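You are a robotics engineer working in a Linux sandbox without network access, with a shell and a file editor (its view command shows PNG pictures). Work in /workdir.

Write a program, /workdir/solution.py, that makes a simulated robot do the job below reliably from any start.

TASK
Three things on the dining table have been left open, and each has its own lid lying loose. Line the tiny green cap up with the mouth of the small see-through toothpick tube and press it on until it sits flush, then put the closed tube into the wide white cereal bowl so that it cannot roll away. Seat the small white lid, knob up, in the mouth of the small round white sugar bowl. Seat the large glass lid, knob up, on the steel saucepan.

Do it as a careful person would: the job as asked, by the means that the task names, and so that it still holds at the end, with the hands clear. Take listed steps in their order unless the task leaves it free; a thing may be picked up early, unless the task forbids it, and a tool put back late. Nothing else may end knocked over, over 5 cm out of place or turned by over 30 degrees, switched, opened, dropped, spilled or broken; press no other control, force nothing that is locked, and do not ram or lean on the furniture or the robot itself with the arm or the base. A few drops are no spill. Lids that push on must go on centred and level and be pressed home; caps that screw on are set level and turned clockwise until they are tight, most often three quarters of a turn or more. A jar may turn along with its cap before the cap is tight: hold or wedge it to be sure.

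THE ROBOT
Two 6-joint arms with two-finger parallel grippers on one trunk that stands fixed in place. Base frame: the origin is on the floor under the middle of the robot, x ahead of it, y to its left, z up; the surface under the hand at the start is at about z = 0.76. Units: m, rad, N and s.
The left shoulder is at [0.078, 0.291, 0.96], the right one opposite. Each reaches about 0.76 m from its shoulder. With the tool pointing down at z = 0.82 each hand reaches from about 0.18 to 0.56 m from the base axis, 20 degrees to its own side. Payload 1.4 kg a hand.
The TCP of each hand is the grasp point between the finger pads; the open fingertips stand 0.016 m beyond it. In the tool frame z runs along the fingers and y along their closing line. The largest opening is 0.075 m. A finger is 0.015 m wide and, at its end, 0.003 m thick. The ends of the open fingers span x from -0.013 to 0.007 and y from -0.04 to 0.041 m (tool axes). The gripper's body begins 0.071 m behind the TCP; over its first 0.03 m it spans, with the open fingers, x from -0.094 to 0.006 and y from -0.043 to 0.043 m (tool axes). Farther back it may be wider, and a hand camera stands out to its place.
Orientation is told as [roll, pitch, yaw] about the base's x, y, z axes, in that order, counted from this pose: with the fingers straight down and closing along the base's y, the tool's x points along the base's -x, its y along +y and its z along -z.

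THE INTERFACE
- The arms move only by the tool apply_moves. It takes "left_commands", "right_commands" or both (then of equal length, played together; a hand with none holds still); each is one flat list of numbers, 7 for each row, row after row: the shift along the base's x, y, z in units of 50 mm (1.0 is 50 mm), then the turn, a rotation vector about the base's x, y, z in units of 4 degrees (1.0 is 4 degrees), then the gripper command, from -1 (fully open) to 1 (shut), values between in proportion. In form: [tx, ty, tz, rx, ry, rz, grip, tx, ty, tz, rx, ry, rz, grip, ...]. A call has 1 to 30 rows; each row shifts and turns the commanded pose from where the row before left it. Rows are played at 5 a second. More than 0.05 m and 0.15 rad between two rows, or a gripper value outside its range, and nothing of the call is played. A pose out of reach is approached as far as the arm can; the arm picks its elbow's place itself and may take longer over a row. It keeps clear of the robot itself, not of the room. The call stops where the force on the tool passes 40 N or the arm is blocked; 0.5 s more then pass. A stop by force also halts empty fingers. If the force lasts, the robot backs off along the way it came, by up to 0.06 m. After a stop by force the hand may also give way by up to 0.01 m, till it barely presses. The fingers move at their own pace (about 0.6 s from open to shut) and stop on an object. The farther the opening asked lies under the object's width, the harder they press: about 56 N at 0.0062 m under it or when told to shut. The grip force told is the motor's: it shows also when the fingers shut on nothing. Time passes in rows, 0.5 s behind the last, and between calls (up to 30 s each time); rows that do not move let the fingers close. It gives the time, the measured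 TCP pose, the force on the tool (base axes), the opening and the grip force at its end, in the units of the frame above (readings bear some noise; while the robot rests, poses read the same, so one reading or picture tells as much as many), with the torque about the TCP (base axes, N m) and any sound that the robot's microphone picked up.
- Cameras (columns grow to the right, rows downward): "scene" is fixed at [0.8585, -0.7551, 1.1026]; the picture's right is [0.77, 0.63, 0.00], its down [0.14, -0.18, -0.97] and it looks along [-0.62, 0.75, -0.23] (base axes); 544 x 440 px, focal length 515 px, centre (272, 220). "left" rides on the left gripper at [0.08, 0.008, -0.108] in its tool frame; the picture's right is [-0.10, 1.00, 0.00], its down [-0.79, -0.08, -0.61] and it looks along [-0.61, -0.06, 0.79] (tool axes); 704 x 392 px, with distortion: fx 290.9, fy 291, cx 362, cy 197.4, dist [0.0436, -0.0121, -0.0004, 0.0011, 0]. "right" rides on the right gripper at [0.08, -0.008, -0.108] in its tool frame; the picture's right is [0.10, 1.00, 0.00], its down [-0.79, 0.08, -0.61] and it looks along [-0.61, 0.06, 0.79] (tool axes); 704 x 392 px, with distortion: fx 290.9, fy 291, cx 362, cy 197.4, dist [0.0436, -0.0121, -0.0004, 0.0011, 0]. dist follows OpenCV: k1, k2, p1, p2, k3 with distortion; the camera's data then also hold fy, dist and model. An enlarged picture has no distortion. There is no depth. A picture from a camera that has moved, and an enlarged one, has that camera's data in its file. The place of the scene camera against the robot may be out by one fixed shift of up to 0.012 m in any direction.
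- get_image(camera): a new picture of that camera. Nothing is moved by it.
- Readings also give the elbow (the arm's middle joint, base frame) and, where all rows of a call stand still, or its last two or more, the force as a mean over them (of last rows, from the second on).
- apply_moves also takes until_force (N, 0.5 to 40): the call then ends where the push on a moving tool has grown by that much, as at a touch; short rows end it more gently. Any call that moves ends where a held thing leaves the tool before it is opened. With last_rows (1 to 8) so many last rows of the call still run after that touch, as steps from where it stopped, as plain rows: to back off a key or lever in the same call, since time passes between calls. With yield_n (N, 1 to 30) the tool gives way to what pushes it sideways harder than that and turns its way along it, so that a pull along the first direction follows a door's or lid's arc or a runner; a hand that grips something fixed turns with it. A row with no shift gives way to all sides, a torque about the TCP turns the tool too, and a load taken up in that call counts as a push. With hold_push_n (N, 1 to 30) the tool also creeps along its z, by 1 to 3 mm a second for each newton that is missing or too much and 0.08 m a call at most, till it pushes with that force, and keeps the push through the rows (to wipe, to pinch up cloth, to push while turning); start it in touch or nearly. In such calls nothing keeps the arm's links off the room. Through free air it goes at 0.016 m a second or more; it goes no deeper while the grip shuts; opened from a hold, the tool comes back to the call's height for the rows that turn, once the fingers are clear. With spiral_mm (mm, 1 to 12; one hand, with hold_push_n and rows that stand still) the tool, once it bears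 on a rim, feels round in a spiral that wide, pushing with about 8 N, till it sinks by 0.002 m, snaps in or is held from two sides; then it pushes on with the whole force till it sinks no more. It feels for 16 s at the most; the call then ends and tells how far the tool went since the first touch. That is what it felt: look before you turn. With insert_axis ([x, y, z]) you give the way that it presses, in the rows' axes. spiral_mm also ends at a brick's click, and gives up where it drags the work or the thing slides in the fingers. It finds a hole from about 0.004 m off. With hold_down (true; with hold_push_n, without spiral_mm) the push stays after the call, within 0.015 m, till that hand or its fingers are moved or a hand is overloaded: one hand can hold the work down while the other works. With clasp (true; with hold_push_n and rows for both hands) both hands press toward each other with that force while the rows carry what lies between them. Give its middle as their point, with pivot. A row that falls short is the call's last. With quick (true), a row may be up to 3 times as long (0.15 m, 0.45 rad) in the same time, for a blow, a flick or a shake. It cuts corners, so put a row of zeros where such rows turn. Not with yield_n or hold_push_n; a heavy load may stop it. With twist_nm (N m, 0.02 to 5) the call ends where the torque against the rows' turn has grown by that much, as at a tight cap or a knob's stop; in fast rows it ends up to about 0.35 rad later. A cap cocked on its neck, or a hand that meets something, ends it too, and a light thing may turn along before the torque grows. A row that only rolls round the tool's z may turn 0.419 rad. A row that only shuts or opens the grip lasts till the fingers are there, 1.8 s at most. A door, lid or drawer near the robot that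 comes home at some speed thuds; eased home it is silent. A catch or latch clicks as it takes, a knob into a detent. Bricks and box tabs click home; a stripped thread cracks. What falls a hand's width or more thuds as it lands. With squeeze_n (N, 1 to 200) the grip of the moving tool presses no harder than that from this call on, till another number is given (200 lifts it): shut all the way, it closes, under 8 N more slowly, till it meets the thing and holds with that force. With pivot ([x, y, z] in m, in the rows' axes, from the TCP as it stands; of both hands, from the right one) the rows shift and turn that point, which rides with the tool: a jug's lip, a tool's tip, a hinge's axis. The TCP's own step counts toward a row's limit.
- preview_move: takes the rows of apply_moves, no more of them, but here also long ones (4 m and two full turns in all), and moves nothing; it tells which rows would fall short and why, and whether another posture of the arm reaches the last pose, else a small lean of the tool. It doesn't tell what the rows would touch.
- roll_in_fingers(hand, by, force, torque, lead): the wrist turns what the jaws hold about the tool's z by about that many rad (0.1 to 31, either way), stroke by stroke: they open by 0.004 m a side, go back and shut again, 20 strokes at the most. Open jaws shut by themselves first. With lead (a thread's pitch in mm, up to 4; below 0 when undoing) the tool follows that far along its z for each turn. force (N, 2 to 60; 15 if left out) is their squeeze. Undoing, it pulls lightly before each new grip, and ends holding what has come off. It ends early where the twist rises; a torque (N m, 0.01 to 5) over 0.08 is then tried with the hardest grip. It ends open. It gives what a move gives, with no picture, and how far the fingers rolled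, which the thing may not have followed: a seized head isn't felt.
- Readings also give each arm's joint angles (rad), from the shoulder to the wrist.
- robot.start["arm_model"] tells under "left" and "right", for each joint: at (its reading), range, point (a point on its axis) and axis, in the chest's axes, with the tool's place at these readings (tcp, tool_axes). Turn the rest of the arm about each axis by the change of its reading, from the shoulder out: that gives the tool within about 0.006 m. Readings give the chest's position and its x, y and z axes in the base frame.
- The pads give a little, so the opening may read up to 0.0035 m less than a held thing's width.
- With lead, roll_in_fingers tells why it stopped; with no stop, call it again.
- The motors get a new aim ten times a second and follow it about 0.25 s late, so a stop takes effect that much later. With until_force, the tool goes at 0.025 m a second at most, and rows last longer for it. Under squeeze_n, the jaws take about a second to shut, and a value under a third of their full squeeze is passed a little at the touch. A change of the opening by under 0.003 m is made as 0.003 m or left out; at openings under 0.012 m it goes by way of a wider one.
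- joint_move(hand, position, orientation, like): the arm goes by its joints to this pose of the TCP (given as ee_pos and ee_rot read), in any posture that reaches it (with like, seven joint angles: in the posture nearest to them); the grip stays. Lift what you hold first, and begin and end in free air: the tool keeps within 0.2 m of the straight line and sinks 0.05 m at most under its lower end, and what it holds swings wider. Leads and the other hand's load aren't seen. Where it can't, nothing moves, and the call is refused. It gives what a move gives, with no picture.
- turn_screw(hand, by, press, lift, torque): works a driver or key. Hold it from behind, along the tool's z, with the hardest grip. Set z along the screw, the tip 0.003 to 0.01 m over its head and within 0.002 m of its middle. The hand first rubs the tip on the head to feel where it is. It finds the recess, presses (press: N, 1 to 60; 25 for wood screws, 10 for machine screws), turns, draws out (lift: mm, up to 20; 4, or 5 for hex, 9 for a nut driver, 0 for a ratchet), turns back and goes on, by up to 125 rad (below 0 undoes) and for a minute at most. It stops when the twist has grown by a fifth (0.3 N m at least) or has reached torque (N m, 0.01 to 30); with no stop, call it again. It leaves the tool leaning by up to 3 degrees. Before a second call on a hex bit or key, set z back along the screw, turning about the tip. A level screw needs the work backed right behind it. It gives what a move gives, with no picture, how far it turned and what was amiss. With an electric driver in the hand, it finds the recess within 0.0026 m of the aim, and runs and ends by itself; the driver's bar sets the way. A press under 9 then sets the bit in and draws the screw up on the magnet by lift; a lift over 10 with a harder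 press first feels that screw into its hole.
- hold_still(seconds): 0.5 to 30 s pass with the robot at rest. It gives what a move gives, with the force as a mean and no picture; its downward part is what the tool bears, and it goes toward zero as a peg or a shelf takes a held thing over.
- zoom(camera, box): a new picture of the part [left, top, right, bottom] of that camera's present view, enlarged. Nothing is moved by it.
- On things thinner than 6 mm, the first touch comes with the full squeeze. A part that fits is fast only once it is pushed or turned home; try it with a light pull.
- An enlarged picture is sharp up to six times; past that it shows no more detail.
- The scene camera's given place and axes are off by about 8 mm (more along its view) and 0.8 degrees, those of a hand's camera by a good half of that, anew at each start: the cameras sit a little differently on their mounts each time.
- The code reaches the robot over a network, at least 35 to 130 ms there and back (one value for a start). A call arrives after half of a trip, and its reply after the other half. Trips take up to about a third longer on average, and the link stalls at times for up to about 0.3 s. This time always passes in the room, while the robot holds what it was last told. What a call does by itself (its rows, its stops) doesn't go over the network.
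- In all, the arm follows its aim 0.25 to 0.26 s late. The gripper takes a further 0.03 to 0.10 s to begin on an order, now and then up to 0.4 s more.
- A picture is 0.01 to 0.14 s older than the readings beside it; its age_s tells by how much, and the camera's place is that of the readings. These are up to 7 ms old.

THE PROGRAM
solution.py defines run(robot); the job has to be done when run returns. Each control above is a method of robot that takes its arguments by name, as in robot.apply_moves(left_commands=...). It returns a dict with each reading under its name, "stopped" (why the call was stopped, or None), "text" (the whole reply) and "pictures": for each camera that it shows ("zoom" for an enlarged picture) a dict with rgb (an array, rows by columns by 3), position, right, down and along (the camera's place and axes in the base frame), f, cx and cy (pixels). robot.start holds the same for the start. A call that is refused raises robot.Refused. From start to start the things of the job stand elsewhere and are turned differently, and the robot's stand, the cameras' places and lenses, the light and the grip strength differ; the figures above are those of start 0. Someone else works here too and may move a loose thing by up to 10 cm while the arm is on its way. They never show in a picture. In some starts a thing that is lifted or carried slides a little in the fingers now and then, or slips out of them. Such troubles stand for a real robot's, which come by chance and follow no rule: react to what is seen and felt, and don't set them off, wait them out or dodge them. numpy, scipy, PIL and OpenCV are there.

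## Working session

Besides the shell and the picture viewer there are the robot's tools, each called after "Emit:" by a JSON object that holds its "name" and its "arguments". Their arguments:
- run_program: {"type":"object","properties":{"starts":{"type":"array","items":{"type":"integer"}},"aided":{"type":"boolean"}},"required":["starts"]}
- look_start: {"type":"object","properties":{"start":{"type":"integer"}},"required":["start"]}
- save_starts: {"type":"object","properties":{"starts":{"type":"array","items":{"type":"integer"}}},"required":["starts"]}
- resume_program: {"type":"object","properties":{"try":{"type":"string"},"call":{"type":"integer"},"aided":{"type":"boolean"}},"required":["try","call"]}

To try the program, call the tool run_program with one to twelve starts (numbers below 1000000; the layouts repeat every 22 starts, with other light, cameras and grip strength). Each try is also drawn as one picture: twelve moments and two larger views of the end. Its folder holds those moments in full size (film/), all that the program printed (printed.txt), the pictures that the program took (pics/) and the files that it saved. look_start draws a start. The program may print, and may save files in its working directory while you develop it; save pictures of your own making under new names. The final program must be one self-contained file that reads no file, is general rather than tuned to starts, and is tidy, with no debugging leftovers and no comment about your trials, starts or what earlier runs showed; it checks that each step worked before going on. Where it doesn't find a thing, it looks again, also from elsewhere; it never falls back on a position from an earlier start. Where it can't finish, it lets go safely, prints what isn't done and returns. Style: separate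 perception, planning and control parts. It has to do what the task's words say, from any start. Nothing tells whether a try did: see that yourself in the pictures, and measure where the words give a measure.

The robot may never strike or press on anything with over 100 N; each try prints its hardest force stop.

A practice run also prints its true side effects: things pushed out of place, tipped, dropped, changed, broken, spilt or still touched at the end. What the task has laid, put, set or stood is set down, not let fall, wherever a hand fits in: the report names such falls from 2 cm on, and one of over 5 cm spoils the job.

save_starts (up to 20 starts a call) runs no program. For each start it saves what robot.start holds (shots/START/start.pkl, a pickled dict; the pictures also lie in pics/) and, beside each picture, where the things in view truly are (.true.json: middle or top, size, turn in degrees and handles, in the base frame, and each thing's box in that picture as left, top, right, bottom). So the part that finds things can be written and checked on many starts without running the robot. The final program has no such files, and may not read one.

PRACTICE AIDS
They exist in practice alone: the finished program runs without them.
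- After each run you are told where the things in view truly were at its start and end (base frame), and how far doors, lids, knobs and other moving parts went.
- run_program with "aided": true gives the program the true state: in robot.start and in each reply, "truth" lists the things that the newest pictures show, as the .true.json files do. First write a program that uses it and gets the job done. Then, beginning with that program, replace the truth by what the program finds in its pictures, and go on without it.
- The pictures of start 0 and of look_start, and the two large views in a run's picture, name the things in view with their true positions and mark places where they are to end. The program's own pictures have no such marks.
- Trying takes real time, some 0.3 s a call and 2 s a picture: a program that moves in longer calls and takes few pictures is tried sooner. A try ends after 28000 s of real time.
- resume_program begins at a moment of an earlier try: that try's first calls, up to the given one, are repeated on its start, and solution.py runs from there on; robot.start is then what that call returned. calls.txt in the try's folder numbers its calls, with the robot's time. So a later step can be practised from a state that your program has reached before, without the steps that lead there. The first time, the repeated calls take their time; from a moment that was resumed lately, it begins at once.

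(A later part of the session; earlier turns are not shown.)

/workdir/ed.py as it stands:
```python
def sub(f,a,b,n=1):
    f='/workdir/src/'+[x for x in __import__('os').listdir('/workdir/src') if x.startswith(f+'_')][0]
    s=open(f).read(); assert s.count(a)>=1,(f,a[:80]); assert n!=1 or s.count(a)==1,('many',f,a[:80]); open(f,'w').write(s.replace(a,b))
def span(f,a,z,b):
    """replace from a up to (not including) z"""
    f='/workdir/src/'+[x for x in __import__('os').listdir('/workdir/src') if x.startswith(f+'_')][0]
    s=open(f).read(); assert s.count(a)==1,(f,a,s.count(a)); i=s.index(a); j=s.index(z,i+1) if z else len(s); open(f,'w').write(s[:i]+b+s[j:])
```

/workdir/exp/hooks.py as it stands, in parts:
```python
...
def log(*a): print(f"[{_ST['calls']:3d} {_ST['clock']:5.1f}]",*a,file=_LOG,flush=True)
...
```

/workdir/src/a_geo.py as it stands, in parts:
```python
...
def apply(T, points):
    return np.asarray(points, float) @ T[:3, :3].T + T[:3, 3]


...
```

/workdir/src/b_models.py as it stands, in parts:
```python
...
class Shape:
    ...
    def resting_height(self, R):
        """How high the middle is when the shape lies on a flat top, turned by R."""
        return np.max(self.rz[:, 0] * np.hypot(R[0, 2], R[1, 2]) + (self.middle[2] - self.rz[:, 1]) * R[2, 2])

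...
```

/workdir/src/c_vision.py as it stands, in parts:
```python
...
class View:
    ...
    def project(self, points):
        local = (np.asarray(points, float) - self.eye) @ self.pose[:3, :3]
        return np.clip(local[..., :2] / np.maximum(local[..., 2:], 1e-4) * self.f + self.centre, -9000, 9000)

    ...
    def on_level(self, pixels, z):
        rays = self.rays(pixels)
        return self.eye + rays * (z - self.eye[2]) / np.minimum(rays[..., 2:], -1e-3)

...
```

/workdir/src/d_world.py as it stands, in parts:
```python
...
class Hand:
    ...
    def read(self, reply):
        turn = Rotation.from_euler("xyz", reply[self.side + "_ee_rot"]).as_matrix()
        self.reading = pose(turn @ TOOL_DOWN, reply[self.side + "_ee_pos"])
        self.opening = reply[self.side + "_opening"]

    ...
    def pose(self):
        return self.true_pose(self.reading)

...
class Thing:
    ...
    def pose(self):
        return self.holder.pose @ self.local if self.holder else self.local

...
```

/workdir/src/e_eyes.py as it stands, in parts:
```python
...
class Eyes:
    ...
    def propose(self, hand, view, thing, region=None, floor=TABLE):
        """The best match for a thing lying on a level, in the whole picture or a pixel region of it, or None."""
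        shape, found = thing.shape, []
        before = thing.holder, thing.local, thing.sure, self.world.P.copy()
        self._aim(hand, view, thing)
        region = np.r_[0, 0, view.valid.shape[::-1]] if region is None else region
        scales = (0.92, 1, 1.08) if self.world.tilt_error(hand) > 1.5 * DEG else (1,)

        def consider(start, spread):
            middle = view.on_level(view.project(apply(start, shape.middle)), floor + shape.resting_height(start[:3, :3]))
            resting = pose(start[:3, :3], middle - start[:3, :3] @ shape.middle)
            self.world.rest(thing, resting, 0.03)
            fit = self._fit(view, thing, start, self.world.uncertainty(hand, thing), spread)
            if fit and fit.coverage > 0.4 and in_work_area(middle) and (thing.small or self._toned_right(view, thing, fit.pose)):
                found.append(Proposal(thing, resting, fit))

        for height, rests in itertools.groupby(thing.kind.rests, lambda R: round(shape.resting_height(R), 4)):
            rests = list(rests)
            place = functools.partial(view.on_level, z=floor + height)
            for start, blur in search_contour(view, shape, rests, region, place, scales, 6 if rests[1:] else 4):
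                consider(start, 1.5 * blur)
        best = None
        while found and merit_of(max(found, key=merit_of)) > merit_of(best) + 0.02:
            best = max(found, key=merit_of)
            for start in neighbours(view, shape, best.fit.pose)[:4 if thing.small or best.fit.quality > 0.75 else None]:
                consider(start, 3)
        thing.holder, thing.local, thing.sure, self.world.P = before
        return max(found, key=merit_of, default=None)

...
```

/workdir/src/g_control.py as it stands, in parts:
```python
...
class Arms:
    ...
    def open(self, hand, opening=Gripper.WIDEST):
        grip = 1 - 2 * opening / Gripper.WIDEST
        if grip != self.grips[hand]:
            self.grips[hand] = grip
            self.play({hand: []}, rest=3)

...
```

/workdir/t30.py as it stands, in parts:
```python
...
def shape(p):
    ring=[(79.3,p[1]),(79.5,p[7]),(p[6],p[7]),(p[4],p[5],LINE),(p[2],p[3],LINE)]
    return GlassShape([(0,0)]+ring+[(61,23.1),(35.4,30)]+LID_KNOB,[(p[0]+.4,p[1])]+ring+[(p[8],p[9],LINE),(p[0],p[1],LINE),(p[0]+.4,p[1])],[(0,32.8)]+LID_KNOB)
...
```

```bash
cd /workdir; n=$(./lg 020_start13 ">> seat_lid glass" | head -1 | sed 's/^\[\([0-9]*\).*/\1/'); ./lg 020_start13 . 175 $((n+8)) | grep -v "track . \(cereal\|sugar\)\|>> locate"
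```

```text
[131 268.2] mv l3 [256 121 837] F[0 1 1] o74.5 
[132 272.0] mv l16 [250 130 913] F[-3 5 -2] o74.5 off [-0.8 -1.7 -2.6] 0.8
[133 272.0] #104 track l glass lid MISS f291 q[0.15 0.15] c0.86 2.4s
[133 272.0] #107 propose l glass lid OK f291 q[0.76] c0.72 at [338 100 789] 4.7s
[133 272.0] #108 _accept l glass lid OK f291 q[0.76] c0.72 at [337 99 789] err [10.9 -4.6 0.2]
[133 272.0] >> pick glass lid [left,right] 
[134 286.9] mv l16 [316 136 876] F[-2 0 1] o74.5 off [-1.5 1.5 -3.2] 0.9
[135 286.9] #110 track l saucepan OK f291 q[0.62 0.61] c0.58 in [-4.2 -5.7 -4 ] 0.9 at [531 130 812] ax [0.05 -0.05 1 ] err [1 0 2.9] 3.7s
[135 286.9] #111 track l glass lid OK f291 q[0.77 0.77] c0.72 in [0.7 0.4 -2 ] 0.5 at [337 100 789] ax [0.01 -0.02 1 ] err [11.2 -4.5 0.2]
[135 286.9] #114 propose l sugar lid MISS f291 q[0.46 0.41] c0.74 
[136 286.9] #115 track l glass lid OK f695 q[0.74] c0.73 in [0 0.1 -0.6] 0.3 at [337 100 789] ax [0.01 -0.02 1 ] err [11.2 -4.4 0.2]
[136 286.9] >> look_at sugar lid 0.3000
[136 286.9] == viewpoint right [0.55 -0.29 0.834] -> T[485 -292 989]z[0.15 -0.08 -0.98] 
[137 300.1] mv r15 [490 -283 991] F[8 1 3] o74.7 off [-1.1 0.7 -1 ] 0.4
[138 300.1] #117 track r saucepan OK f291 q[0.73 0.5 ] c0.61 in [-8.5 2.6 7.2] 0.7 at [536 127 812] ax [0.05 -0.05 1 ] err [5.7 -3.1 2.9]
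[138 300.1] #118 track r glass lid OK f291 q[0.67 0.66] c0.27 in [4.4 4.4 -5.1] 0.6 at [337 100 789] ax [0.01 -0.02 1 ] err [11 -4 0.4] 4.0s
[139 311.0] mv l16 [317 135 876] F[1 -1 2] o74.5 off [0.3 -0.9 -1.9] 0.3
[140 311.0] #122 track l saucepan OK f291 q[0.62 0.62] c0.55 in [-2 -3.9 -6.2] 0.6 at [530 127 812] ax [0.05 -0.05 1 ] err [0 -2.8 2.8] 2.2s
[140 311.0] #123 track l glass lid OK f291 q[0.77 0.77] c0.70 in [0 0.6 -0.8] 0.3 at [337 100 789] ax [0.01 -0.02 1 ] err [11.1 -4.2 0.4]
[141 311.0] #126 track l glass lid OK f704 q[0.75 0.48] c0.71 in [0.2 2.8 0.4] 0.2 at [337 100 789] ax [0.01 -0.02 1 ] err [11.2 -4.4 0.4]
[141 311.0] >> close_in left glass lid T[21 0 50]z[-0.42 0 -0.91] T[336 101 814]z[0.17 -0.37 -0.92]
[142 319.3] mv l3 [316 135 875] F[-1 1 1] o62.8 
[143 320.9] mv l5 [320 127 836] F[1 1 2] o62.8 off [0.4 -1.5 -0.1] 0.6
[144 320.9] #127 track l glass lid OK f572 q[0.74 0.74] c0.75 in [-0.7 0 0.3] 0.1 at [337 99 789] ax [0.01 -0.02 1 ] err [11.1 -4.6 0.4]
[145 322.6] mv l3 [322 121 818] F[-1 1 2] o62.8 off [-0.5 -0.8 -1.1] 0.2
[146 322.6] #128 track l glass lid OK f518 q[0.71 0.71] c0.74 in [0.1 -0.1 0.3] 0.1 at [337 100 789] ax [0.01 -0.02 1 ] err [11.1 -4.5 0.4]
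[147 324.2] mv l3 [324 118 807] F[-1 1 1] o62.8 off [-1.1 1.1 -1.3] 0.6
[148 325.2] mv l2 [325 117 806] F[2 -1 -2] o62.8 off [0.1 -0.3 -1.5] 0.1
[149 325.2] #129 track l glass lid OK f482 q[0.71 0.71] c0.73 in [-0.2 0.2 0.4] 0.1 at [337 99 789] ax [0.01 -0.02 1 ] err [11.1 -4.6 0.4]
[150 327.0] mv l3 [325 117 807] F[4 -2 0] o40.3 {'squeeze_n': 55} 
[151 328.7] mv l6 [325 118 832] F[1 0 -5] o40.3 off [-0.2 1.6 -2.3] 0.4
[152 328.7] #130 track l glass lid OK f484 q[0.75 0.75] c0.69 in [-0.1 -0.1 0.2] 0.3 at [337 100 815] ax [0.02 -0.02 1 ] err [12.6 -4.6 -0.3]
[153 333.4] mv l18 [514 146 932] F[-5 1 -4] o40.3 off [-0.3 1 1.9] 0.5
[154 333.4] #132 track l saucepan OK f291 q[0.78 0.31] c0.48 in [-0.5 4.4 7.5] 0.4 at [532 125 812] ax [0.05 -0.05 1 ] err [1.6 -5.3 2.8]
[155 333.4] #135 track l glass lid OK f491 q[0.69 0.69] c0.68 in [0 0 0.1] 0.1 at [523 130 918] ax [0.02 -0.01 1 ] err [8.7 -9.1 2.6]
[155 333.4] #136 track l saucepan OK f491 q[0.78 0.61] c0.47 in [0.2 -0.4 2 ] 1.1 at [532 124 812] ax [0.05 -0.04 1 ] err [2.3 -5.9 2.8]
[156 340.4] mv l4 [521 143 916] F[1 -1 -2] o40.3 off [1.5 0.7 3.6] 0.3
[157 340.4] #137 track l glass lid OK f489 q[0.7] c0.69 in [0 0 0.1] 0.0 at [531 126 903] ax [0 0 1] err [9.3 -10.1 2.7]
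[157 340.4] #138 track l saucepan OK f489 q[0.79 0.79] c0.35 in [-0.5 0.4 1.7] 0.3 at [533 123 812] ax [0.05 -0.04 1 ] err [3.1 -6.8 2.8]
[158 342.0] mv l3 [520 142 903] F[0 1 -2] o40.3 off [0.4 1.1 -0.9] 0.4
[159 343.0] mv l2 [518 142 904] F[-6 3 -4] o40.3 off [-1.3 0.7 -1 ] 0.1
[160 343.9] mv l2 [520 142 904] F[-6 3 -4] o40.3 off [0.1 0.3 -0.5] 0.2
[161 343.9] #139 track l glass lid OK f489 q[0.69] c0.69 in [0 0 0] 0.0 at [531 125 891] ax [0 0 1] err [9.8 -12 2.8]
[161 343.9] #140 track l saucepan OK f489 q[0.65 0.57] c0.24 in [-1.7 0.5 3.8] 0.7 at [534 121 812] ax [0.06 -0.04 1 ] err [4.5 -8.8 2.8] 3.6s
[162 348.7] mv l2 [522 139 901] F[5 0 -2] o40.3 off [1.5 -0.2 -0.6] 0.5
[163 349.7] mv l2 [521 139 904] F[-4 2 -4] o40.3 off [0.3 0 1.4] 0.2
[164 350.6] mv l2 [520 140 902] F[3 -1 0] o40.3 off [-0.2 0.5 -0.9] 0.1
[165 351.8] mv l3 [520 139 900] F[3 -1 -1] o40.3 off [0.3 -0.4 2.7] 0.5
[166 352.9] mv l3 [522 140 898] F[-1 1 -1] o40.0 off [2.1 0.8 4.8] 0.8
[167 354.1] mv l3 [522 140 898] F[-1 1 0] o40.0 
[167 354.1] == lower left T[530 124 904]z[0.39 -0.16 -0.91] -> True 
[167 354.1] >> let_go left 0.0620 0.0040 0.0698
[168 355.4] mv l3 [522 140 898] F[-3 1 0] o62.1 
[169 357.6] mv l8 [504 147 975] F[0 0 -2] o62.1 off [1.6 0.4 -3.3] 0.1
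[169 357.6] >> look_at glass lid 0.2893
[169 357.6] == viewpoint left [0.535 0.123 0.884] -> T[453 143 1015]z[0.32 -0.12 -0.94] 
[170 359.3] mv l3 [504 147 977] F[3 -1 0] o75.0 
[171 362.7] mv l14 [445 157 1008] F[5 -1 1] o75.0 off [1.6 0.1 0 ] 0.7
[172 362.7] #142 track l saucepan OK f291 q[0.63 0.63] c0.32 in [-0.2 -3.3 -3.1] 0.4 at [532 123 812] ax [0.06 -0.03 1 ] err [1.5 -6.8 2.7] 4.1s
[172 362.7] #143 track l glass lid OK f291 q[0.64 0.63] c1.00 in [0.4 -4 -0.4] 4.8 at [533 124 881] ax [0.05 -0.04 1 ] err [9 -8.5 1.8] 5.0s
[173 362.7] #146 track l glass lid OK f697 q[0.59 0.59] c1.00 in [0 -0.1 0 ] 0.1 at [533 124 880] ax [0.06 -0.04 1 ] err [8.7 -9.2 1.4] 2.8s
[173 362.7] == seated glass lid True [-2.6 4.1 1.9] 0.5
[174 379.4] mv l15 [324 333 1015] F[4 -1 2] o75.0 off [0.4 -1.9 0.7] 1.0
[175 382.8] mv r14 [343 -325 1023] F[4 0 3] o74.7 off [-1.1 1.5 2.3] 0.3
[176 382.8] #148 track l saucepan OK f291 q[0.62 0.62] c0.46 in [-1.2 -0.8 -0.1] 0.1 at [531 122 812] ax [0.06 -0.03 1 ] err [1.2 -8 2.7] 1.6s
[176 382.8] #149 track l glass lid OK f291 q[0.65 0.64] c0.71 in [-0.4 -4.4 1.5] 0.8 at [532 123 880] ax [0.06 -0.04 1 ] err [8.2 -9.6 1.1] 1.7s
[177 382.8] #151 track r saucepan OK f291 q[0.69 0.68] c0.45 in [1.2 8 0.2] 0.7 at [532 122 812] ax [0.06 -0.03 1 ] err [1.5 -8.2 2.8] 1.2s
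[177 382.8] #152 track r glass lid OK f291 q[0.67 0.66] c0.59 in [0.1 -4.2 -5.4] 0.2 at [526 122 880] ax [0.06 -0.04 1 ] err [1.9 -10.7 1.1] 4.0s
[177 382.8] == seated sugar lid True [-0.5 0.9 -2.1] 1.1
[177 382.8] == seated glass lid True [-9.9 2.4 1.6] 0.4
[177 382.8] END pics 69 cpu 175
```

```bash
cd /workdir && python3 - <<'EOF'
exec(open('ed.py').read())
sub('e','''        def consider(start, spread):
            middle = view.on_level(view.project(apply(start, shape.middle)), floor + shape.resting_height(start[:3, :3]))
            resting = pose(start[:3, :3], middle - start[:3, :3] @ shape.middle)
''','''        def consider(start, spread, rest):
            middle = view.on_level(view.project(apply(start, shape.middle)), floor + shape.resting_height(rest))
            resting = pose(rest, middle - rest @ shape.middle)
''')
sub('e','consider(start, 1.5 * blur)','consider(start, 1.5 * blur, start[:3, :3])')
sub('e','consider(start, 3)','consider(start, 3, best.resting[:3, :3])')
EOF
for s in 22 25 29; do ./lg 020_start$s "_accept . (sugar bowl|saucepan)|seated|TROUBLE" 140 | head -12; echo; done; n=$(./lg 020_start27 "DROP" | head -1 | sed 's/^\[\([0-9]*\).*/\1/'); ./lg 020_start27 . 175 $n $((n+45)) | grep -v "track . \(cereal\|sugar\|sauce\|glass\)\|>> locate"
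```

```text
[0 0.0] #7 _accept l sugar bowl OK f291 q[0.73] c0.83 at [613 -270 793] err [24.2 10.6 0.6]
[0 0.0] #8 _accept l saucepan OK f291 q[0.7] c0.63 at [534 233 808] ax [-0.03 0.01 1 ] err [3.6 3.2 -1.4]
[20 51.8] !! TROUBLE in pick the cap slipped out of the fingers
[134 262.9] == seated sugar lid True [2.5 -0.4 -1.4] 1.7
[168 320.1] == seated glass lid False [7.1 -0.6 5.6] 3.4
[168 320.1] !! TROUBLE in seat_lid the glass lid doesn't sit right
[168 320.1] == seated glass lid False [7.1 -0.6 5.6] 3.4
[205 375.1] == seated glass lid True [-0.8 -0.8 -1.3] 1.2
[209 389.4] == seated sugar lid True [2.2 0.2 -0.6] 1.9
[209 389.4] == seated glass lid True [-3.4 0.7 -0.9] 1.3

[0 0.0] #12 _accept r saucepan OK f291 q[0.77] c0.57 at [670 254 807] ax [0 0.02 1 ] err [-10.2 23.8 -2 ]
[11 44.6] #30 _accept r sugar bowl OK f291 q[0.71] c0.84 at [709 -184 792] err [7.2 10.5 0.5]
[44 108.4] !! TROUBLE in line_up the tube slipped out of the fingers
[148 311.8] == seated sugar lid False [3 0.7 4.7] 5.4
[148 311.8] !! TROUBLE in seat_lid the sugar lid doesn't sit right
[148 311.8] == seated sugar lid False [3 0.7 4.7] 5.4
[183 382.8] == seated sugar lid True [2.6 0.5 -0.3] 0.8
[220 460.6] == seated glass lid True [-2.1 -0.1 -4.1] 0.8
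[224 470.9] == seated sugar lid True [1.4 -0.2 -0.8] 0.5
[224 470.9] == seated glass lid True [-1.8 -0.3 -4 ] 0.8

[0 0.0] #12 _accept r saucepan OK f291 q[0.77] c0.47 at [632 288 806] err [1.7 7.5 -2.6]
[4 21.2] #17 _accept l sugar bowl OK f291 q[0.76] c0.95 at [651 -182 792] err [0.4 3.2 0.5]
[132 249.6] == seated sugar lid False [8.1 0.1 5 ] 11.6
[132 249.6] !! TROUBLE in seat_lid the sugar lid doesn't sit right
[132 249.6] == seated sugar lid False [8.1 0.1 5 ] 11.6
[172 310.6] == seated sugar lid False [8.1 5.7 4 ] 14.9
[172 310.6] !! TROUBLE in seat_lid the sugar lid doesn't sit right
[172 310.6] == seated sugar lid False [8.1 5.7 4 ] 14.9
[204 364.2] == seated sugar lid True [1.8 0.1 -1.9] 0.7
[226 402.5] !! TROUBLE in seat_lid the glass lid isn't where it was
[227 425.4] !! TROUBLE in seat_lid the glass lid slipped out of the fingers
[256 522.1] !! TROUBLE in seat_lid can't find the glass lid

[46 107.5] mv l3 [436 -70 848] F[-3 3 3] o21.3 off [-2.5 0.7 -2 ] 0.5
[46 107.5] ** DROP cap [438.7 -63.9 827 ]
[47 112.1] mv l10 [437 -70 848] F[-2 2 2] o0.3 
[47 112.1] !! TROUBLE in line_up the cap slipped out of the fingers
[47 112.1] >> stow_tube closed tube cereal bowl
[47 112.1] >> fetch_both
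[47 112.1] >> look_at cap 0.2600 tube cap
[47 112.1] == viewpoint left [0.439 -0.064 0.771] -> T[404 -74 896]z[0.15 -0.08 -0.98] 
[48 114.1] mv l3 [437 -70 848] F[-2 1 1] o75.0 
[49 118.1] mv r16 [432 -251 811] F[-2 1 2] o19.6 off [-1 -0.7 -1.8] 0.4
[50 122.5] mv l18 [408 -92 908] F[3 -3 1] o75.0 off [-0.7 -0.4 5.3] 0.3
[52 122.5] #54 propose l cap OK f1768 q[0.89] c0.72 at [370 -110 769] 1.8s
[52 122.5] #55 _accept l cap OK f1768 q[0.89] c0.72 at [371 -110 769] ax [0 0 -1] err [-5.2 5.2 -0.1]
[52 122.5] >> pick cap [left]
[53 129.6] mv r16 [382 -292 810] F[0 0 2] o19.6 off [0.8 -1 0 ] 0.5
[54 136.3] mv l30 [352 -104 920] F[0 -2 1] o75.0 
[55 139.1] mv l11 [339 -138 849] F[0 -1 1] o75.0 
[57 139.1] #57 track l cap OK f1739 q[0.96 0.93] c1.00 in [-0.2 0.9 -0.7] 0.1 at [370 -110 769] ax [0 0 -1] err [-5.6 5.1 0 ]
[57 139.1] >> close_in left cap T[4 0 0]z[-0.5 0 0.87] T[368 -111 775]z[0.46 0.19 -0.87]
[58 145.3] mv l3 [338 -138 847] F[-1 2 1] o45.1 
[59 146.9] mv l5 [347 -136 808] F[0 0 2] o45.1 off [-1.1 0.7 0.1] 0.1
[60 146.9] #58 track l cap OK f1532 q[0.93 0.39] c1.00 in [-0.5 -1.2 -0.6] 0.0 at [370 -110 769] ax [0 0 -1] err [-5.5 4.9 0 ]
[61 148.6] mv l3 [358 -131 790] F[-1 3 1] o45.1 off [-0.6 2.4 -3.1] 0.5
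[62 148.6] #59 track l cap OK f1371 q[0.93 0.93] c1.00 in [0 0.3 -0.5] 0.1 at [371 -110 769] ax [0 0 -1] err [-5.4 4.9 0 ]
[63 150.2] mv l2 [361 -132 787] F[-3 7 2] o45.1 off [-2.4 -0.8 3.2] 0.4
[64 151.3] mv l2 [363 -132 786] F[-3 4 4] o45.1 off [-0.4 -1.2 2.9] 0.3
[65 152.3] mv l2 [363 -132 786] F[-3 4 4] o45.1 off [-0.3 -1.1 2.7] 0.2
[66 152.3] #60 track l cap OK f1339 q[0.91 0.91] c1.00 in [-0.5 -0.4 0 ] 0.2 at [371 -110 769] ax [0 0 -1] err [-5.4 4.9 0 ]
[67 153.9] mv l2 [363 -132 786] F[-3 -1 5] o45.1 off [-0.7 -1.7 2.7] 0.4
[68 155.0] mv l2 [363 -132 786] F[-1 -5 6] o45.1 off [-0.6 -1.6 2.6] 0.5
[69 156.0] mv l2 [364 -132 786] F[-5 4 6] o45.1 off [-0.4 -1.1 2.4] 0.4
[70 157.1] mv l2 [364 -131 786] F[-6 5 6] o45.1 off [-0.3 -1 2.3] 0.3
[71 159.1] mv l3 [366 -131 785] F[-4 4 6] o21.3 {'squeeze_n': 35} 
[72 161.6] mv l9 [356 -135 831] F[2 -5 -2] o21.3 off [0 -0.6 1 ] 0.3
[73 161.6] #61 track l cap OK f1294 q[0.91 0.9 ] c0.76 in [0 0.6 0.2] 1.0 at [364 -115 815] ax [-0.01 -0.01 -1 ] err [-6.5 3.2 3.1]
[73 161.6] >> put_down left
[73 161.6] == resting_place cap -> T[378 -62 779]z[0.45 0.26 -0.86] 
[74 166.2] mv l16 [376 -79 808] F[-1 4 2] o21.3 off [-0.5 1.7 -2.2] 0.3
[76 168.2] mv l3 [375 -84 794] F[0 3 2] o21.3 off [-0.4 -2.5 -2 ] 0.4
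[77 169.5] mv l3 [376 -77 794] F[1 -1 -2] o21.3 off [0.1 4.1 -1.8] 0.5
[78 170.7] mv l3 [375 -81 796] F[-2 5 2] o21.3 off [-0.5 -0.5 0.5] 0.4
[79 172.2] mv l4 [376 -81 791] F[-1 0 2] o21.3 off [0.1 -0.2 0.2] 0.2
[80 173.4] mv l3 [376 -80 785] F[-2 4 2] o21.3 off [-0.1 1.3 -1.8] 0.3
[81 174.5] mv l2 [377 -81 785] F[0 -1 2] o21.3 off [1 -0.2 2.2] 0.4
[82 175.7] mv l3 [377 -81 785] F[0 -2 3] o21.3 off [1.3 -0.2 5.9] 1.2
[83 177.2] mv l4 [377 -81 786] F[0 0 1] o21.3 
[83 177.2] == lower left T[378 -62 779]z[0.45 0.26 -0.86] -> True 
[83 177.2] >> let_go left 0.0440 0.0030 0.0698
[84 178.6] mv l3 [378 -81 786] F[0 0 1] o44.5 
[85 180.2] mv l5 [352 -94 826] F[0 0 -2] o44.5 off [-0.8 0.2 -1 ] 0.3
[85 180.2] >> pick cap [left] 
[85 180.2] >> look_at cap 0.2600 cap
[85 180.2] == viewpoint left [0.383 -0.06 0.77 ] -> T[400 -41 898]z[0 0 -1] 
[86 181.9] mv l3 [352 -94 826] F[0 -1 -2] o75.0 
[87 185.8] mv l16 [403 -58 907] F[-2 2 -2] o75.0 off [-0.1 1.5 0.9] 0.5
[89 185.8] #65 propose l cap OK f1741 q[0.93] c1.00 at [384 -59 769] 1.3s
[89 185.8] #66 _accept l cap OK f1741 q[0.93] c1.00 at [384 -59 769] ax [0 0 -1] err [-6.5 5.9 -0.1]
[89 185.8] !! TROUBLE in pick no way to grip the cap
[89 185.8] >> stow_tube closed tube cereal bowl
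[89 185.8] >> fetch_both
[89 185.8] >> pick cap [left]
[90 192.5] mv l17 [356 -93 849] F[0 0 2] o75.0 off [-0.3 -1.4 -0.2] 0.6
```

```bash
cd /workdir && n=$(./lg 020_start28 "DROP" | head -1 | sed 's/^\[\([0-9]*\).*/\1/'); ./lg 020_start28 . 175 $n $((n+8)) | grep -v "track . \(cereal\|sauce\|glass\)\|>> locate" | head -20; echo; ./lg 020_start29 . 185 118 134 | grep -v "track . \(cereal\|sauce\|glass\)\|>> locate"; ./lg 020_start29 . 185 158 173 | grep -v "track . \(cereal\|sauce\|glass\)\|>> locate"
```

```text
[111 223.0] mv r17 [547 -241 886] F[-5 -1 -1] o18.7 off [-0.8 -1.1 1.1] 0.6
[111 223.0] ** DROP sugar lid [568.7 -229.2 873.4]
[112 227.6] mv r10 [550 -241 888] F[-2 0 0] o0.0 
[112 227.6] !! TROUBLE in seat_lid the sugar lid slipped out of the fingers
[112 227.6] >> seat_lid sugar lid sugar bowl
[112 227.6] >> look_at sugar lid 0.2600 sugar lid sugar bowl
[112 227.6] == viewpoint right [0.571 -0.229 0.778] -> T[470 -237 863]z[0.64 0.09 -0.77] 
[113 229.6] mv r3 [550 -241 888] F[-2 0 0] o74.9 
[114 233.4] mv r16 [453 -247 854] F[0 -1 2] o74.9 off [-0.4 -0.2 1.8] 0.5
[115 233.4] #95 track r sugar bowl OK f291 q[0.55 0.55] c1.00 in [0.6 -2.1 2.2] 0.7 at [573 -227 794] ax [0.04 0 1 ] err [10.3 11.7 1.9] 1.3s
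[115 233.4] #96 propose r sugar lid MISS f291 q[0.51 0.41] c0.61 
[116 242.1] mv l15 [377 195 1037] F[-4 2 -3] o74.9 off [1.1 -0.4 -2.4] 0.4
[117 242.1] #99 track l sugar bowl OK f291 q[0.61 0.61] c1.00 in [-2.8 -0.8 -1.8] 0.1 at [571 -229 794] ax [0.04 0 1 ] err [8.2 9.6 1.9]
[117 242.1] #100 propose l sugar lid MISS f291 q[0.45 0.44] c1.00 
[118 247.9] mv r15 [367 -212 1032] F[0 -1 -3] o74.9 off [2.1 -2.2 -2.3] 0.4
[119 247.9] #104 track r sugar bowl OK f291 q[0.65 0.65] c1.00 in [-1.5 1.3 -0.2] 0.1 at [572 -230 794] ax [0.04 0 1 ] err [8.7 9.5 1.9] 1.0s
[119 247.9] #105 propose r sugar lid MISS f291 q[0.44 0.43] c0.98 

[118 228.2] mv r4 [646 -180 888] F[2 1 -2] o18.4 off [1 -0.1 2.6] 0.2
[119 228.2] #92 track r sugar lid OK f608 q[0.72] c0.93 in [0 0 0.1] 0.0 at [647 -194 851] ax [0 0 1] err [-4.8 -10.5 0.1]
[119 228.2] #93 track r sugar bowl OK f608 q[0.68 0.68] c0.46 in [-0.8 0.5 0.5] 0.0 at [646 -195 793] err [-5.5 -9.7 0.8] 3.6s
[120 233.0] mv r2 [646 -182 886] F[6 1 -1] o18.4 off [0.6 -0.6 2.1] 0.2
[121 234.2] mv r3 [644 -180 880] F[-5 -1 0] o18.4 off [-1.9 0.4 -3.5] 0.3
[122 235.2] mv r2 [645 -181 881] F[-6 -1 -1] o18.4 off [-0.8 -0.9 -2.7] 0.3
[123 236.3] mv r3 [648 -179 881] F[-2 -1 0] o18.4 off [2.9 1.3 2.1] 0.6
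[124 237.7] mv r4 [651 -181 879] F[6 1 2] o18.4 off [5.9 -0.7 3.6] 1.5
[125 239.1] mv r4 [651 -179 878] F[4 1 3] o18.4 off [5.5 1 7 ] 1.7
[126 240.6] mv r5 [652 -179 879] F[3 1 2] o18.4 
[126 240.6] == lower right T[640 -196 861]z[0.65 0.09 -0.75] -> True 
[126 240.6] >> let_go right 0.0410 0.0040 0.0698
[127 242.0] mv r3 [652 -179 879] F[1 0 0] o41.4 
[128 244.2] mv r8 [617 -186 946] F[4 1 -1] o41.4 off [0.3 -1.7 -4 ] 0.4
[128 244.2] >> look_at sugar lid 0.2390
[128 244.2] == viewpoint right [0.653 -0.194 0.841] -> T[573 -199 926]z[0.49 0.09 -0.87] 
[129 246.0] mv r3 [618 -186 946] F[6 1 0] o75.0 
[130 249.6] mv r15 [579 -186 931] F[-6 -2 -2] o75.0 off [0.3 -1.4 -4.2] 0.2
[131 249.6] #96 track r sugar bowl OK f291 q[0.77] c0.77 in [0.7 0.6 0.6] 0.2 at [645 -195 793] err [-5.6 -9.7 0.9]
[131 249.6] #97 track r sugar lid OK f291 q[0.82 0.76] c1.00 in [0.4 -0.8 -1.8] 8.9 at [652 -194 841] ax [-0.19 0.01 0.98] err [-3.4 -8.8 0.2]
[132 249.6] #98 track r sugar lid OK f1118 q[0.88 0.69] c1.00 in [-0.3 -0.9 -1.1] 1.3 at [650 -194 841] ax [-0.2 0 0.98] err [-5 -9.4 -0.1]
[132 249.6] == seated sugar lid False [8.1 0.1 5 ] 11.6
[132 249.6] !! TROUBLE in seat_lid the sugar lid doesn't sit right
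[132 249.6] >> seat_lid sugar lid sugar bowl
[132 249.6] == seated sugar lid False [8.1 0.1 5 ] 11.6
[132 249.6] >> pick sugar lid [left,right] 
[133 256.0] mv r15 [600 -182 924] F[7 1 -1] o75.0 off [-1.3 -1.3 -1 ] 0.3
[134 256.0] #100 track r sugar bowl OK f291 q[0.72 0.67] c0.22 in [-0.6 1.2 -0.2] 0.2 at [645 -195 793] err [-5.9 -9.8 0.9]
[134 256.0] #101 track r sugar lid OK f291 q[0.76 0.76] c0.81 in [0 0.5 0.7] 0.1 at [650 -195 841] ax [-0.2 0 0.98] err [-5.2 -9.9 -0.1]
[158 292.7] mv r4 [648 -173 888] F[4 0 -1] o18.7 off [2.3 3.2 7.8] 0.7
[159 292.7] #112 track r sugar lid OK f574 q[0.73] c0.86 in [0 0 -0] 0.0 at [648 -192 856] ax [-0.01 0 1 ] err [-4.6 -9.7 0.2]
[159 292.7] #113 track r sugar bowl OK f574 q[0.69 0.69] c0.47 in [0.2 1 -0.1] 0.1 at [645 -195 793] err [-5.9 -9.8 0.9]
[160 294.4] mv r3 [645 -176 877] F[1 2 -2] o18.7 off [-1 0 -2.2] 0.2
[161 295.6] mv r3 [645 -176 877] F[-3 0 0] o18.7 off [-1 -0.2 -2.2] 0.1
[162 296.5] mv r2 [645 -176 877] F[-6 -1 -1] o18.7 off [-0.7 -0.1 -1.6] 0.2
[163 297.7] mv r3 [647 -175 878] F[1 0 1] o18.7 off [1.5 0.9 3.7] 0.4
[164 299.1] mv r4 [648 -175 873] F[0 -1 2] o18.7 off [2.5 1 3.2] 0.8
[165 300.3] mv r3 [650 -175 873] F[0 0 3] o18.7 off [4.6 1.3 6.7] 1.5
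[166 301.7] mv r4 [652 -173 874] F[6 1 2] o18.7 
[166 301.7] == lower right T[640 -194 855]z[0.67 -0.1 -0.74] -> True 
[166 301.7] >> let_go right 0.0410 0.0040 0.0698
[167 303.0] mv r3 [651 -173 873] F[5 2 1] o40.7 
[168 305.2] mv r8 [615 -172 944] F[6 2 0] o40.7 off [0 -1.6 1 ] 0.3
[168 305.2] >> look_at sugar lid 0.2390
[168 305.2] == viewpoint right [0.652 -0.191 0.842] -> T[577 -184 930]z[0.49 0.09 -0.87] 
[169 306.9] mv r3 [614 -172 942] F[5 1 0] o74.7 
[170 310.6] mv r15 [583 -169 938] F[-6 -1 -1] o74.7 off [-0.5 -0.2 -3.3] 0.3
[171 310.6] #115 track r sugar bowl OK f291 q[0.79] c0.75 in [-0.4 0.5 -0.2] 0.1 at [645 -195 793] err [-5.9 -9.8 0.9]
[171 310.6] #116 track r sugar lid OK f291 q[0.8 0.72] c1.00 in [-1.3 -2.2 -0.9] 12.2 at [651 -192 840] ax [-0.17 -0.17 0.97] err [-3.4 -10 -1.1]
[172 310.6] #117 track r sugar lid OK f1126 q[0.88 0.67] c1.00 in [-0.4 -0.3 -0.3] 0.9 at [650 -192 840] ax [-0.18 -0.18 0.97] err [-4 -10.2 -1.3]
[172 310.6] == seated sugar lid False [8.1 5.7 4 ] 14.9
[172 310.6] !! TROUBLE in seat_lid the sugar lid doesn't sit right
[172 310.6] >> seat_lid sugar lid sugar bowl
[172 310.6] == seated sugar lid False [8.1 5.7 4 ] 14.9
[172 310.6] >> pick sugar lid [left,right] 
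[173 315.5] mv r15 [615 -218 916] F[9 0 -1] o74.7 off [-0.3 -1 -3.4] 0.4
```

```bash
cd /workdir && cat > t35.py <<'EOF'
# the last moves before a lid is let go
import glob,re,sys
for f in sorted(sum((glob.glob(f'/workdir/runs/{r}_*/log.txt') for r in sys.argv[2:]),[])):
    L=open(f).read().split('\n'); cur=None
    for i,l in enumerate(L):
        if '>> seat_lid' in l: cur=l.split('seat_lid')[1].split()[0]
        if '== lower' in l and cur==sys.argv[1]:
            seq=[]; j=i-1
            while j>0 and '>> locate' not in L[j] and len(seq)<11:
                m=re.search(r'mv (\w)(\d+) .*off \[(.*?)\]',L[j])
                if m:
                    seq.append(','.join(f'{float(x):.0f}' for x in m.group(3).split()).replace('-0','0'))
                    if int(m.group(2))>8: break
                elif ' track ' in L[j] and (not seq or seq[-1]!='|'): seq.append('|')
                j-=1
            s=next((x for x in L[i:] if '== seated '+cur in x),'')
            print(f.split('/')[-2][1:].replace('_start',':'),' '.join(seq[::-1]),' =>',re.sub(' +',' ',s.split('lid')[-1]))
EOF
python3 t35.py sugar 018 019 020
```

```text
18:10 -1,-1,0 -2,-1,-5 0,-1,0 | 0,2,3 -1,-1,1 2,0,-1 2,0,3 -1,1,-2 1,0,1 1,0,5  =>  True [ 1.9 0.4 -1.2] 0.3
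18:11 -1,0,-1 -1,0,-1 2,0,3 | 2,-1,1 -2,-1,-2 2,0,4 1,0,-1 0,0,1 1,0,2 4,0,5  =>  True [ 2.5 0.1 -1. ] 2.0
18:12 3,-1,5 | -2,0,-4 -1,1,0 0,-1,0 | 0,0,0 1,-1,4 1,0,1 2,0,2 2,0,5  =>  True [ 1.4 -0.1 -1.1] 0.4
18:13 -1,0,1 -2,0,0 -1,0,-1 | 1,-1,0 -3,0,-3 -2,0,-1 1,0,1 -1,0,-1 0,0,1 1,0,5  =>  True [ 0.8 -0.5 -1.5] 1.1
18:14 2,0,0 | 0,2,4 -1,-1,-4 2,2,6 | 0,0,0 0,0,1 1,0,2 1,0,2 1,0,5  =>  True [ 1.3 0.6 -0.2] 1.7
18:4 1,-2,1 | 1,-1,3 | 0,0,-1 0,0,-1 | 1,0,3 -1,1,-1 1,1,2 1,0,6  =>  True [ 2.2 0.4 -0.8] 1.6
18:6 | 2,0,2 -4,-2,-4 1,0,0 | 1,0,2 1,0,0 1,0,2 0,0,-1 1,0,2 1,1,6  =>  True [ 1.1 -0.4 -0.4] 2.2
18:7 1,1,2 | 0,0,0 | -1,-1,-1 0,-1,-1 1,1,1 1,-1,-1 -1,1,-2 0,-1,2 4,1,5  =>  True [ 2.8 0.3 -1.4] 0.2
18:8 -1,-1,-2 1,1,3 2,1,1 | 0,0,2 1,-1,1 0,0,-1 0,0,0 0,-1,0 2,1,4 6,0,7  =>  True [ 0.6 -0.3 -1.3] 1.6
18:9 0,-1,0 -1,0,-2 0,0,-2 | 2,-1,2 0,0,-2 -1,0,-1 1,1,2 0,0,-2 1,0,2 2,0,5  =>  True [ 2.3 0.2 -1.9] 1.4
19:1 0,0,-1 | 1,0,3 0,-1,-2 -1,1,-1 | 0,0,0 0,1,-1 1,1,3 1,-2,1 3,2,5  =>  True [ 1.6 0.4 -1.3] 0.1
19:15 0,0,3 | -1,0,-3 1,0,2 2,0,1 | 0,-1,0 0,-1,4 0,-1,-1 1,0,2 2,0,6  =>  True [ 2.2 -0.3 -1.1] 2.1
19:16 2,-1,3 | 1,0,0 | -1,1,-2 -1,0,-1 0,1,0 0,1,-1 1,-1,0 1,1,1 2,-1,5  =>  True [ 1.7 1.9 -2.3] 0.3
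19:17 0,0,-2 0,0,-4 0,-1,1 | -1,1,-2 0,0,2 1,0,2 1,-1,2 -1,0,-1 0,0,1 0,0,5  =>  True [ 1.6 -0.6 -2.8] 0.8
19:18 0,0,4 -2,0,-5 -2,0,-2 | 2,0,4 1,0,3 0,0,2 0,0,0 0,1,-1 1,0,3 2,0,6  =>  True [ 0. -0.2 0.4] 0.4
19:2 2,-1,4 | 0,1,0 1,-1,-1 -1,-1,-1 | 1,0,0 -1,0,-1 0,0,2 1,0,1 3,1,4  =>  True [ 2.8 -0. -1.1] 2.0
19:20 0,0,-1 | 2,0,4 -1,-1,-3 0,1,0 | 1,1,1 0,0,0 2,0,3 2,0,4 2,0,7  =>  True [-0.2 0.2 -1.1] 1.1
19:21 | 1,0,3 | -1,0,-2 1,0,-2 0,-1,-1 | 0,0,2 0,0,2 1,0,3 2,0,6  =>  True [ 0.4 0.1 -1.1] 0.5
20:13 2,1,5 | 0,0,0 | -1,0,-1 1,0,-1 -4,0,-2 0,0,0 2,0,1 3,0,3 3,0,6  =>  True [ 0.3 -0.3 -0.9] 1.5
20:19 -1,0,-1 0,0,-2 1,0,0 | 2,0,1 0,2,0 0,-1,0 -2,0,0 -1,0,-1 0,0,1 1,0,5  =>  True [ 1.9 -0.8 -1.3] 1.8
20:22 1,-1,5 | -1,0,-3 -1,0,-3 0,0,1 | 1,0,0 -1,-1,0 -1,1,0 0,1,1 2,0,5  =>  True [ 2.5 -0.4 -1.4] 1.7
20:23 1,0,2 0,-2,-4 -1,2,0 | 2,0,4 1,0,1 1,1,1 -2,0,-3 0,0,-2 1,-2,2 2,2,5  =>  True [ 1.6 0.7 -1.5] 0.3
20:24 -1,-1,-2 -1,0,-1 0,1,1 | -1,0,-3 0,0,1 0,0,0 0,0,3 1,0,-2 1,0,2 2,1,5  =>  True [ 2.9 0.1 -2.7] 0.7
20:25 0,0,0 | 0,1,2 | -1,-2,-4 -2,1,-3 0,0,-1 | 2,2,4  =>  False [3. 0.7 4.7] 5.4
20:25 | -2,-2,-4 -1,2,-4 0,-1,1 | 1,0,2 0,0,1 0,-1,-1 0,0,0 1,-1,1 2,0,5  =>  True [ 2.6 0.5 -0.3] 0.8
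20:26 0,-1,1 | 0,0,-1 | 1,0,2 1,0,0 | 0,0,2 0,-1,-2 -2,1,-3 2,0,5  =>  True [ 0.1 -1.4 -0.4] 1.4
20:27 -1,2,-2 -1,-1,-2 2,0,3 | 1,0,3 -1,0,-3 0,0,-1 0,0,-1 0,0,1 1,0,1 2,1,5  =>  True [ 3.1 -0.3 -1.8] 1.1
20:29 | -1,-1,-1 -2,0,-4 1,0,3 | 1,-1,2 -2,0,-4 -1,-1,-3 3,1,2 6,-1,4 6,1,7  =>  False [8.1 0.1 5. ] 11.6
20:29 | -2,-1,-4 -1,0,-3 2,3,8 | -1,0,-2 -1,0,-2 -1,0,-2 2,1,4 2,1,3 5,1,7  =>  False [8.1 5.7 4. ] 14.9
20:29 -1,1,0 | 1,-1,0 | 0,0,0 | 0,0,1 -1,0,-1 0,-1,-2 1,0,2 3,0,5  =>  True [ 1.8 0.1 -1.9] 0.7
```

```bash
cd /workdir && ./lg 020_start28 "_accept|track . sugar|TROUBLE" 150 119 175 | head -14; ./lg 020_start23 "closed tube|cap_gap" 170 | tail -8; ls runs/020_start23/film | tail -3
```

```text
[119 247.9] #104 track r sugar bowl OK f291 q[0.65 0.65] c1.00 in [-1.5 1.3 -0.2] 0.1 at [572 -230 794] ax [0.04 0 1 ] err [8.7 9.5 1.9] 1.0s
[121 258.1] #108 track l sugar bowl OK f291 q[0.66 0.66] c1.00 in [2.1 4.1 1.3] 0.2 at [573 -230 794] ax [0.04 0 1 ] err [9.7 8.9 1.9]
[123 265.6] #112 track r sugar bowl OK f291 q[0.56 0.56] c1.00 in [-2.3 0.4 0.1] 0.0 at [573 -230 794] ax [0.04 0 1 ] err [10.4 9.1 1.9] 1.1s
[123 265.6] #114 _accept r sugar lid OK f291 q[0.64] c0.55 at [793 -179 778] err [233.8 60 -62.9]
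[123 265.6] !! TROUBLE in pick no way to grip the sugar lid
[123 265.6] !! TROUBLE in pick no way to grip the sugar lid
[123 265.6] !! TROUBLE in pick no way to grip the sugar lid
[123 265.6] !! TROUBLE in pick no way to grip the sugar lid
[123 265.6] !! TROUBLE in pick no way to grip the sugar lid
[123 265.6] !! TROUBLE in pick no way to grip the sugar lid
[123 265.6] !! TROUBLE in pick no way to grip the sugar lid
[125 274.6] #118 track l sugar bowl OK f291 q[0.52 0.52] c1.00 in [0.2 -2.3 1.3] 0.3 at [573 -230 794] ax [0.04 0 1 ] err [10.3 8.9 1.9] 1.8s
[140 295.8] #126 track l sugar lid MISS f291 q[0.38 0.38] c0.58 
[158 320.7] #136 track l sugar lid MISS f291 q[0.36 0.36] c1.00 1.4s
[90 202.4] >> locate closed tube cereal bowl
[94 214.9] #90 track l closed tube OK f699 q[0.7 0.7] c0.82 in [-0.1 0 -0.3] 0.5 at [740 -28 882] ax [-0.44 0.22 0.87]
[103 230.0] >> locate closed tube
[103 230.0] >> look_at closed tube 0.2600 closed tube
[107 236.3] #97 propose l closed tube OK f1774 q[0.46] c1.00 at [822 515 771] 1.4s
[117 273.3] #114 propose l closed tube OK f1725 q[0.42] c0.67 at [774 -38 779] 1.4s
[121 283.9] #120 propose r closed tube OK f1727 q[0.76] c0.57 at [747 -26 779] 1.3s
[121 283.9] #121 _accept r closed tube OK f1727 q[0.76] c0.57 at [747 -26 779] ax [-0.9 0.44 0 ]
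09_348s.png
10_431s.png
11_482s.png
```

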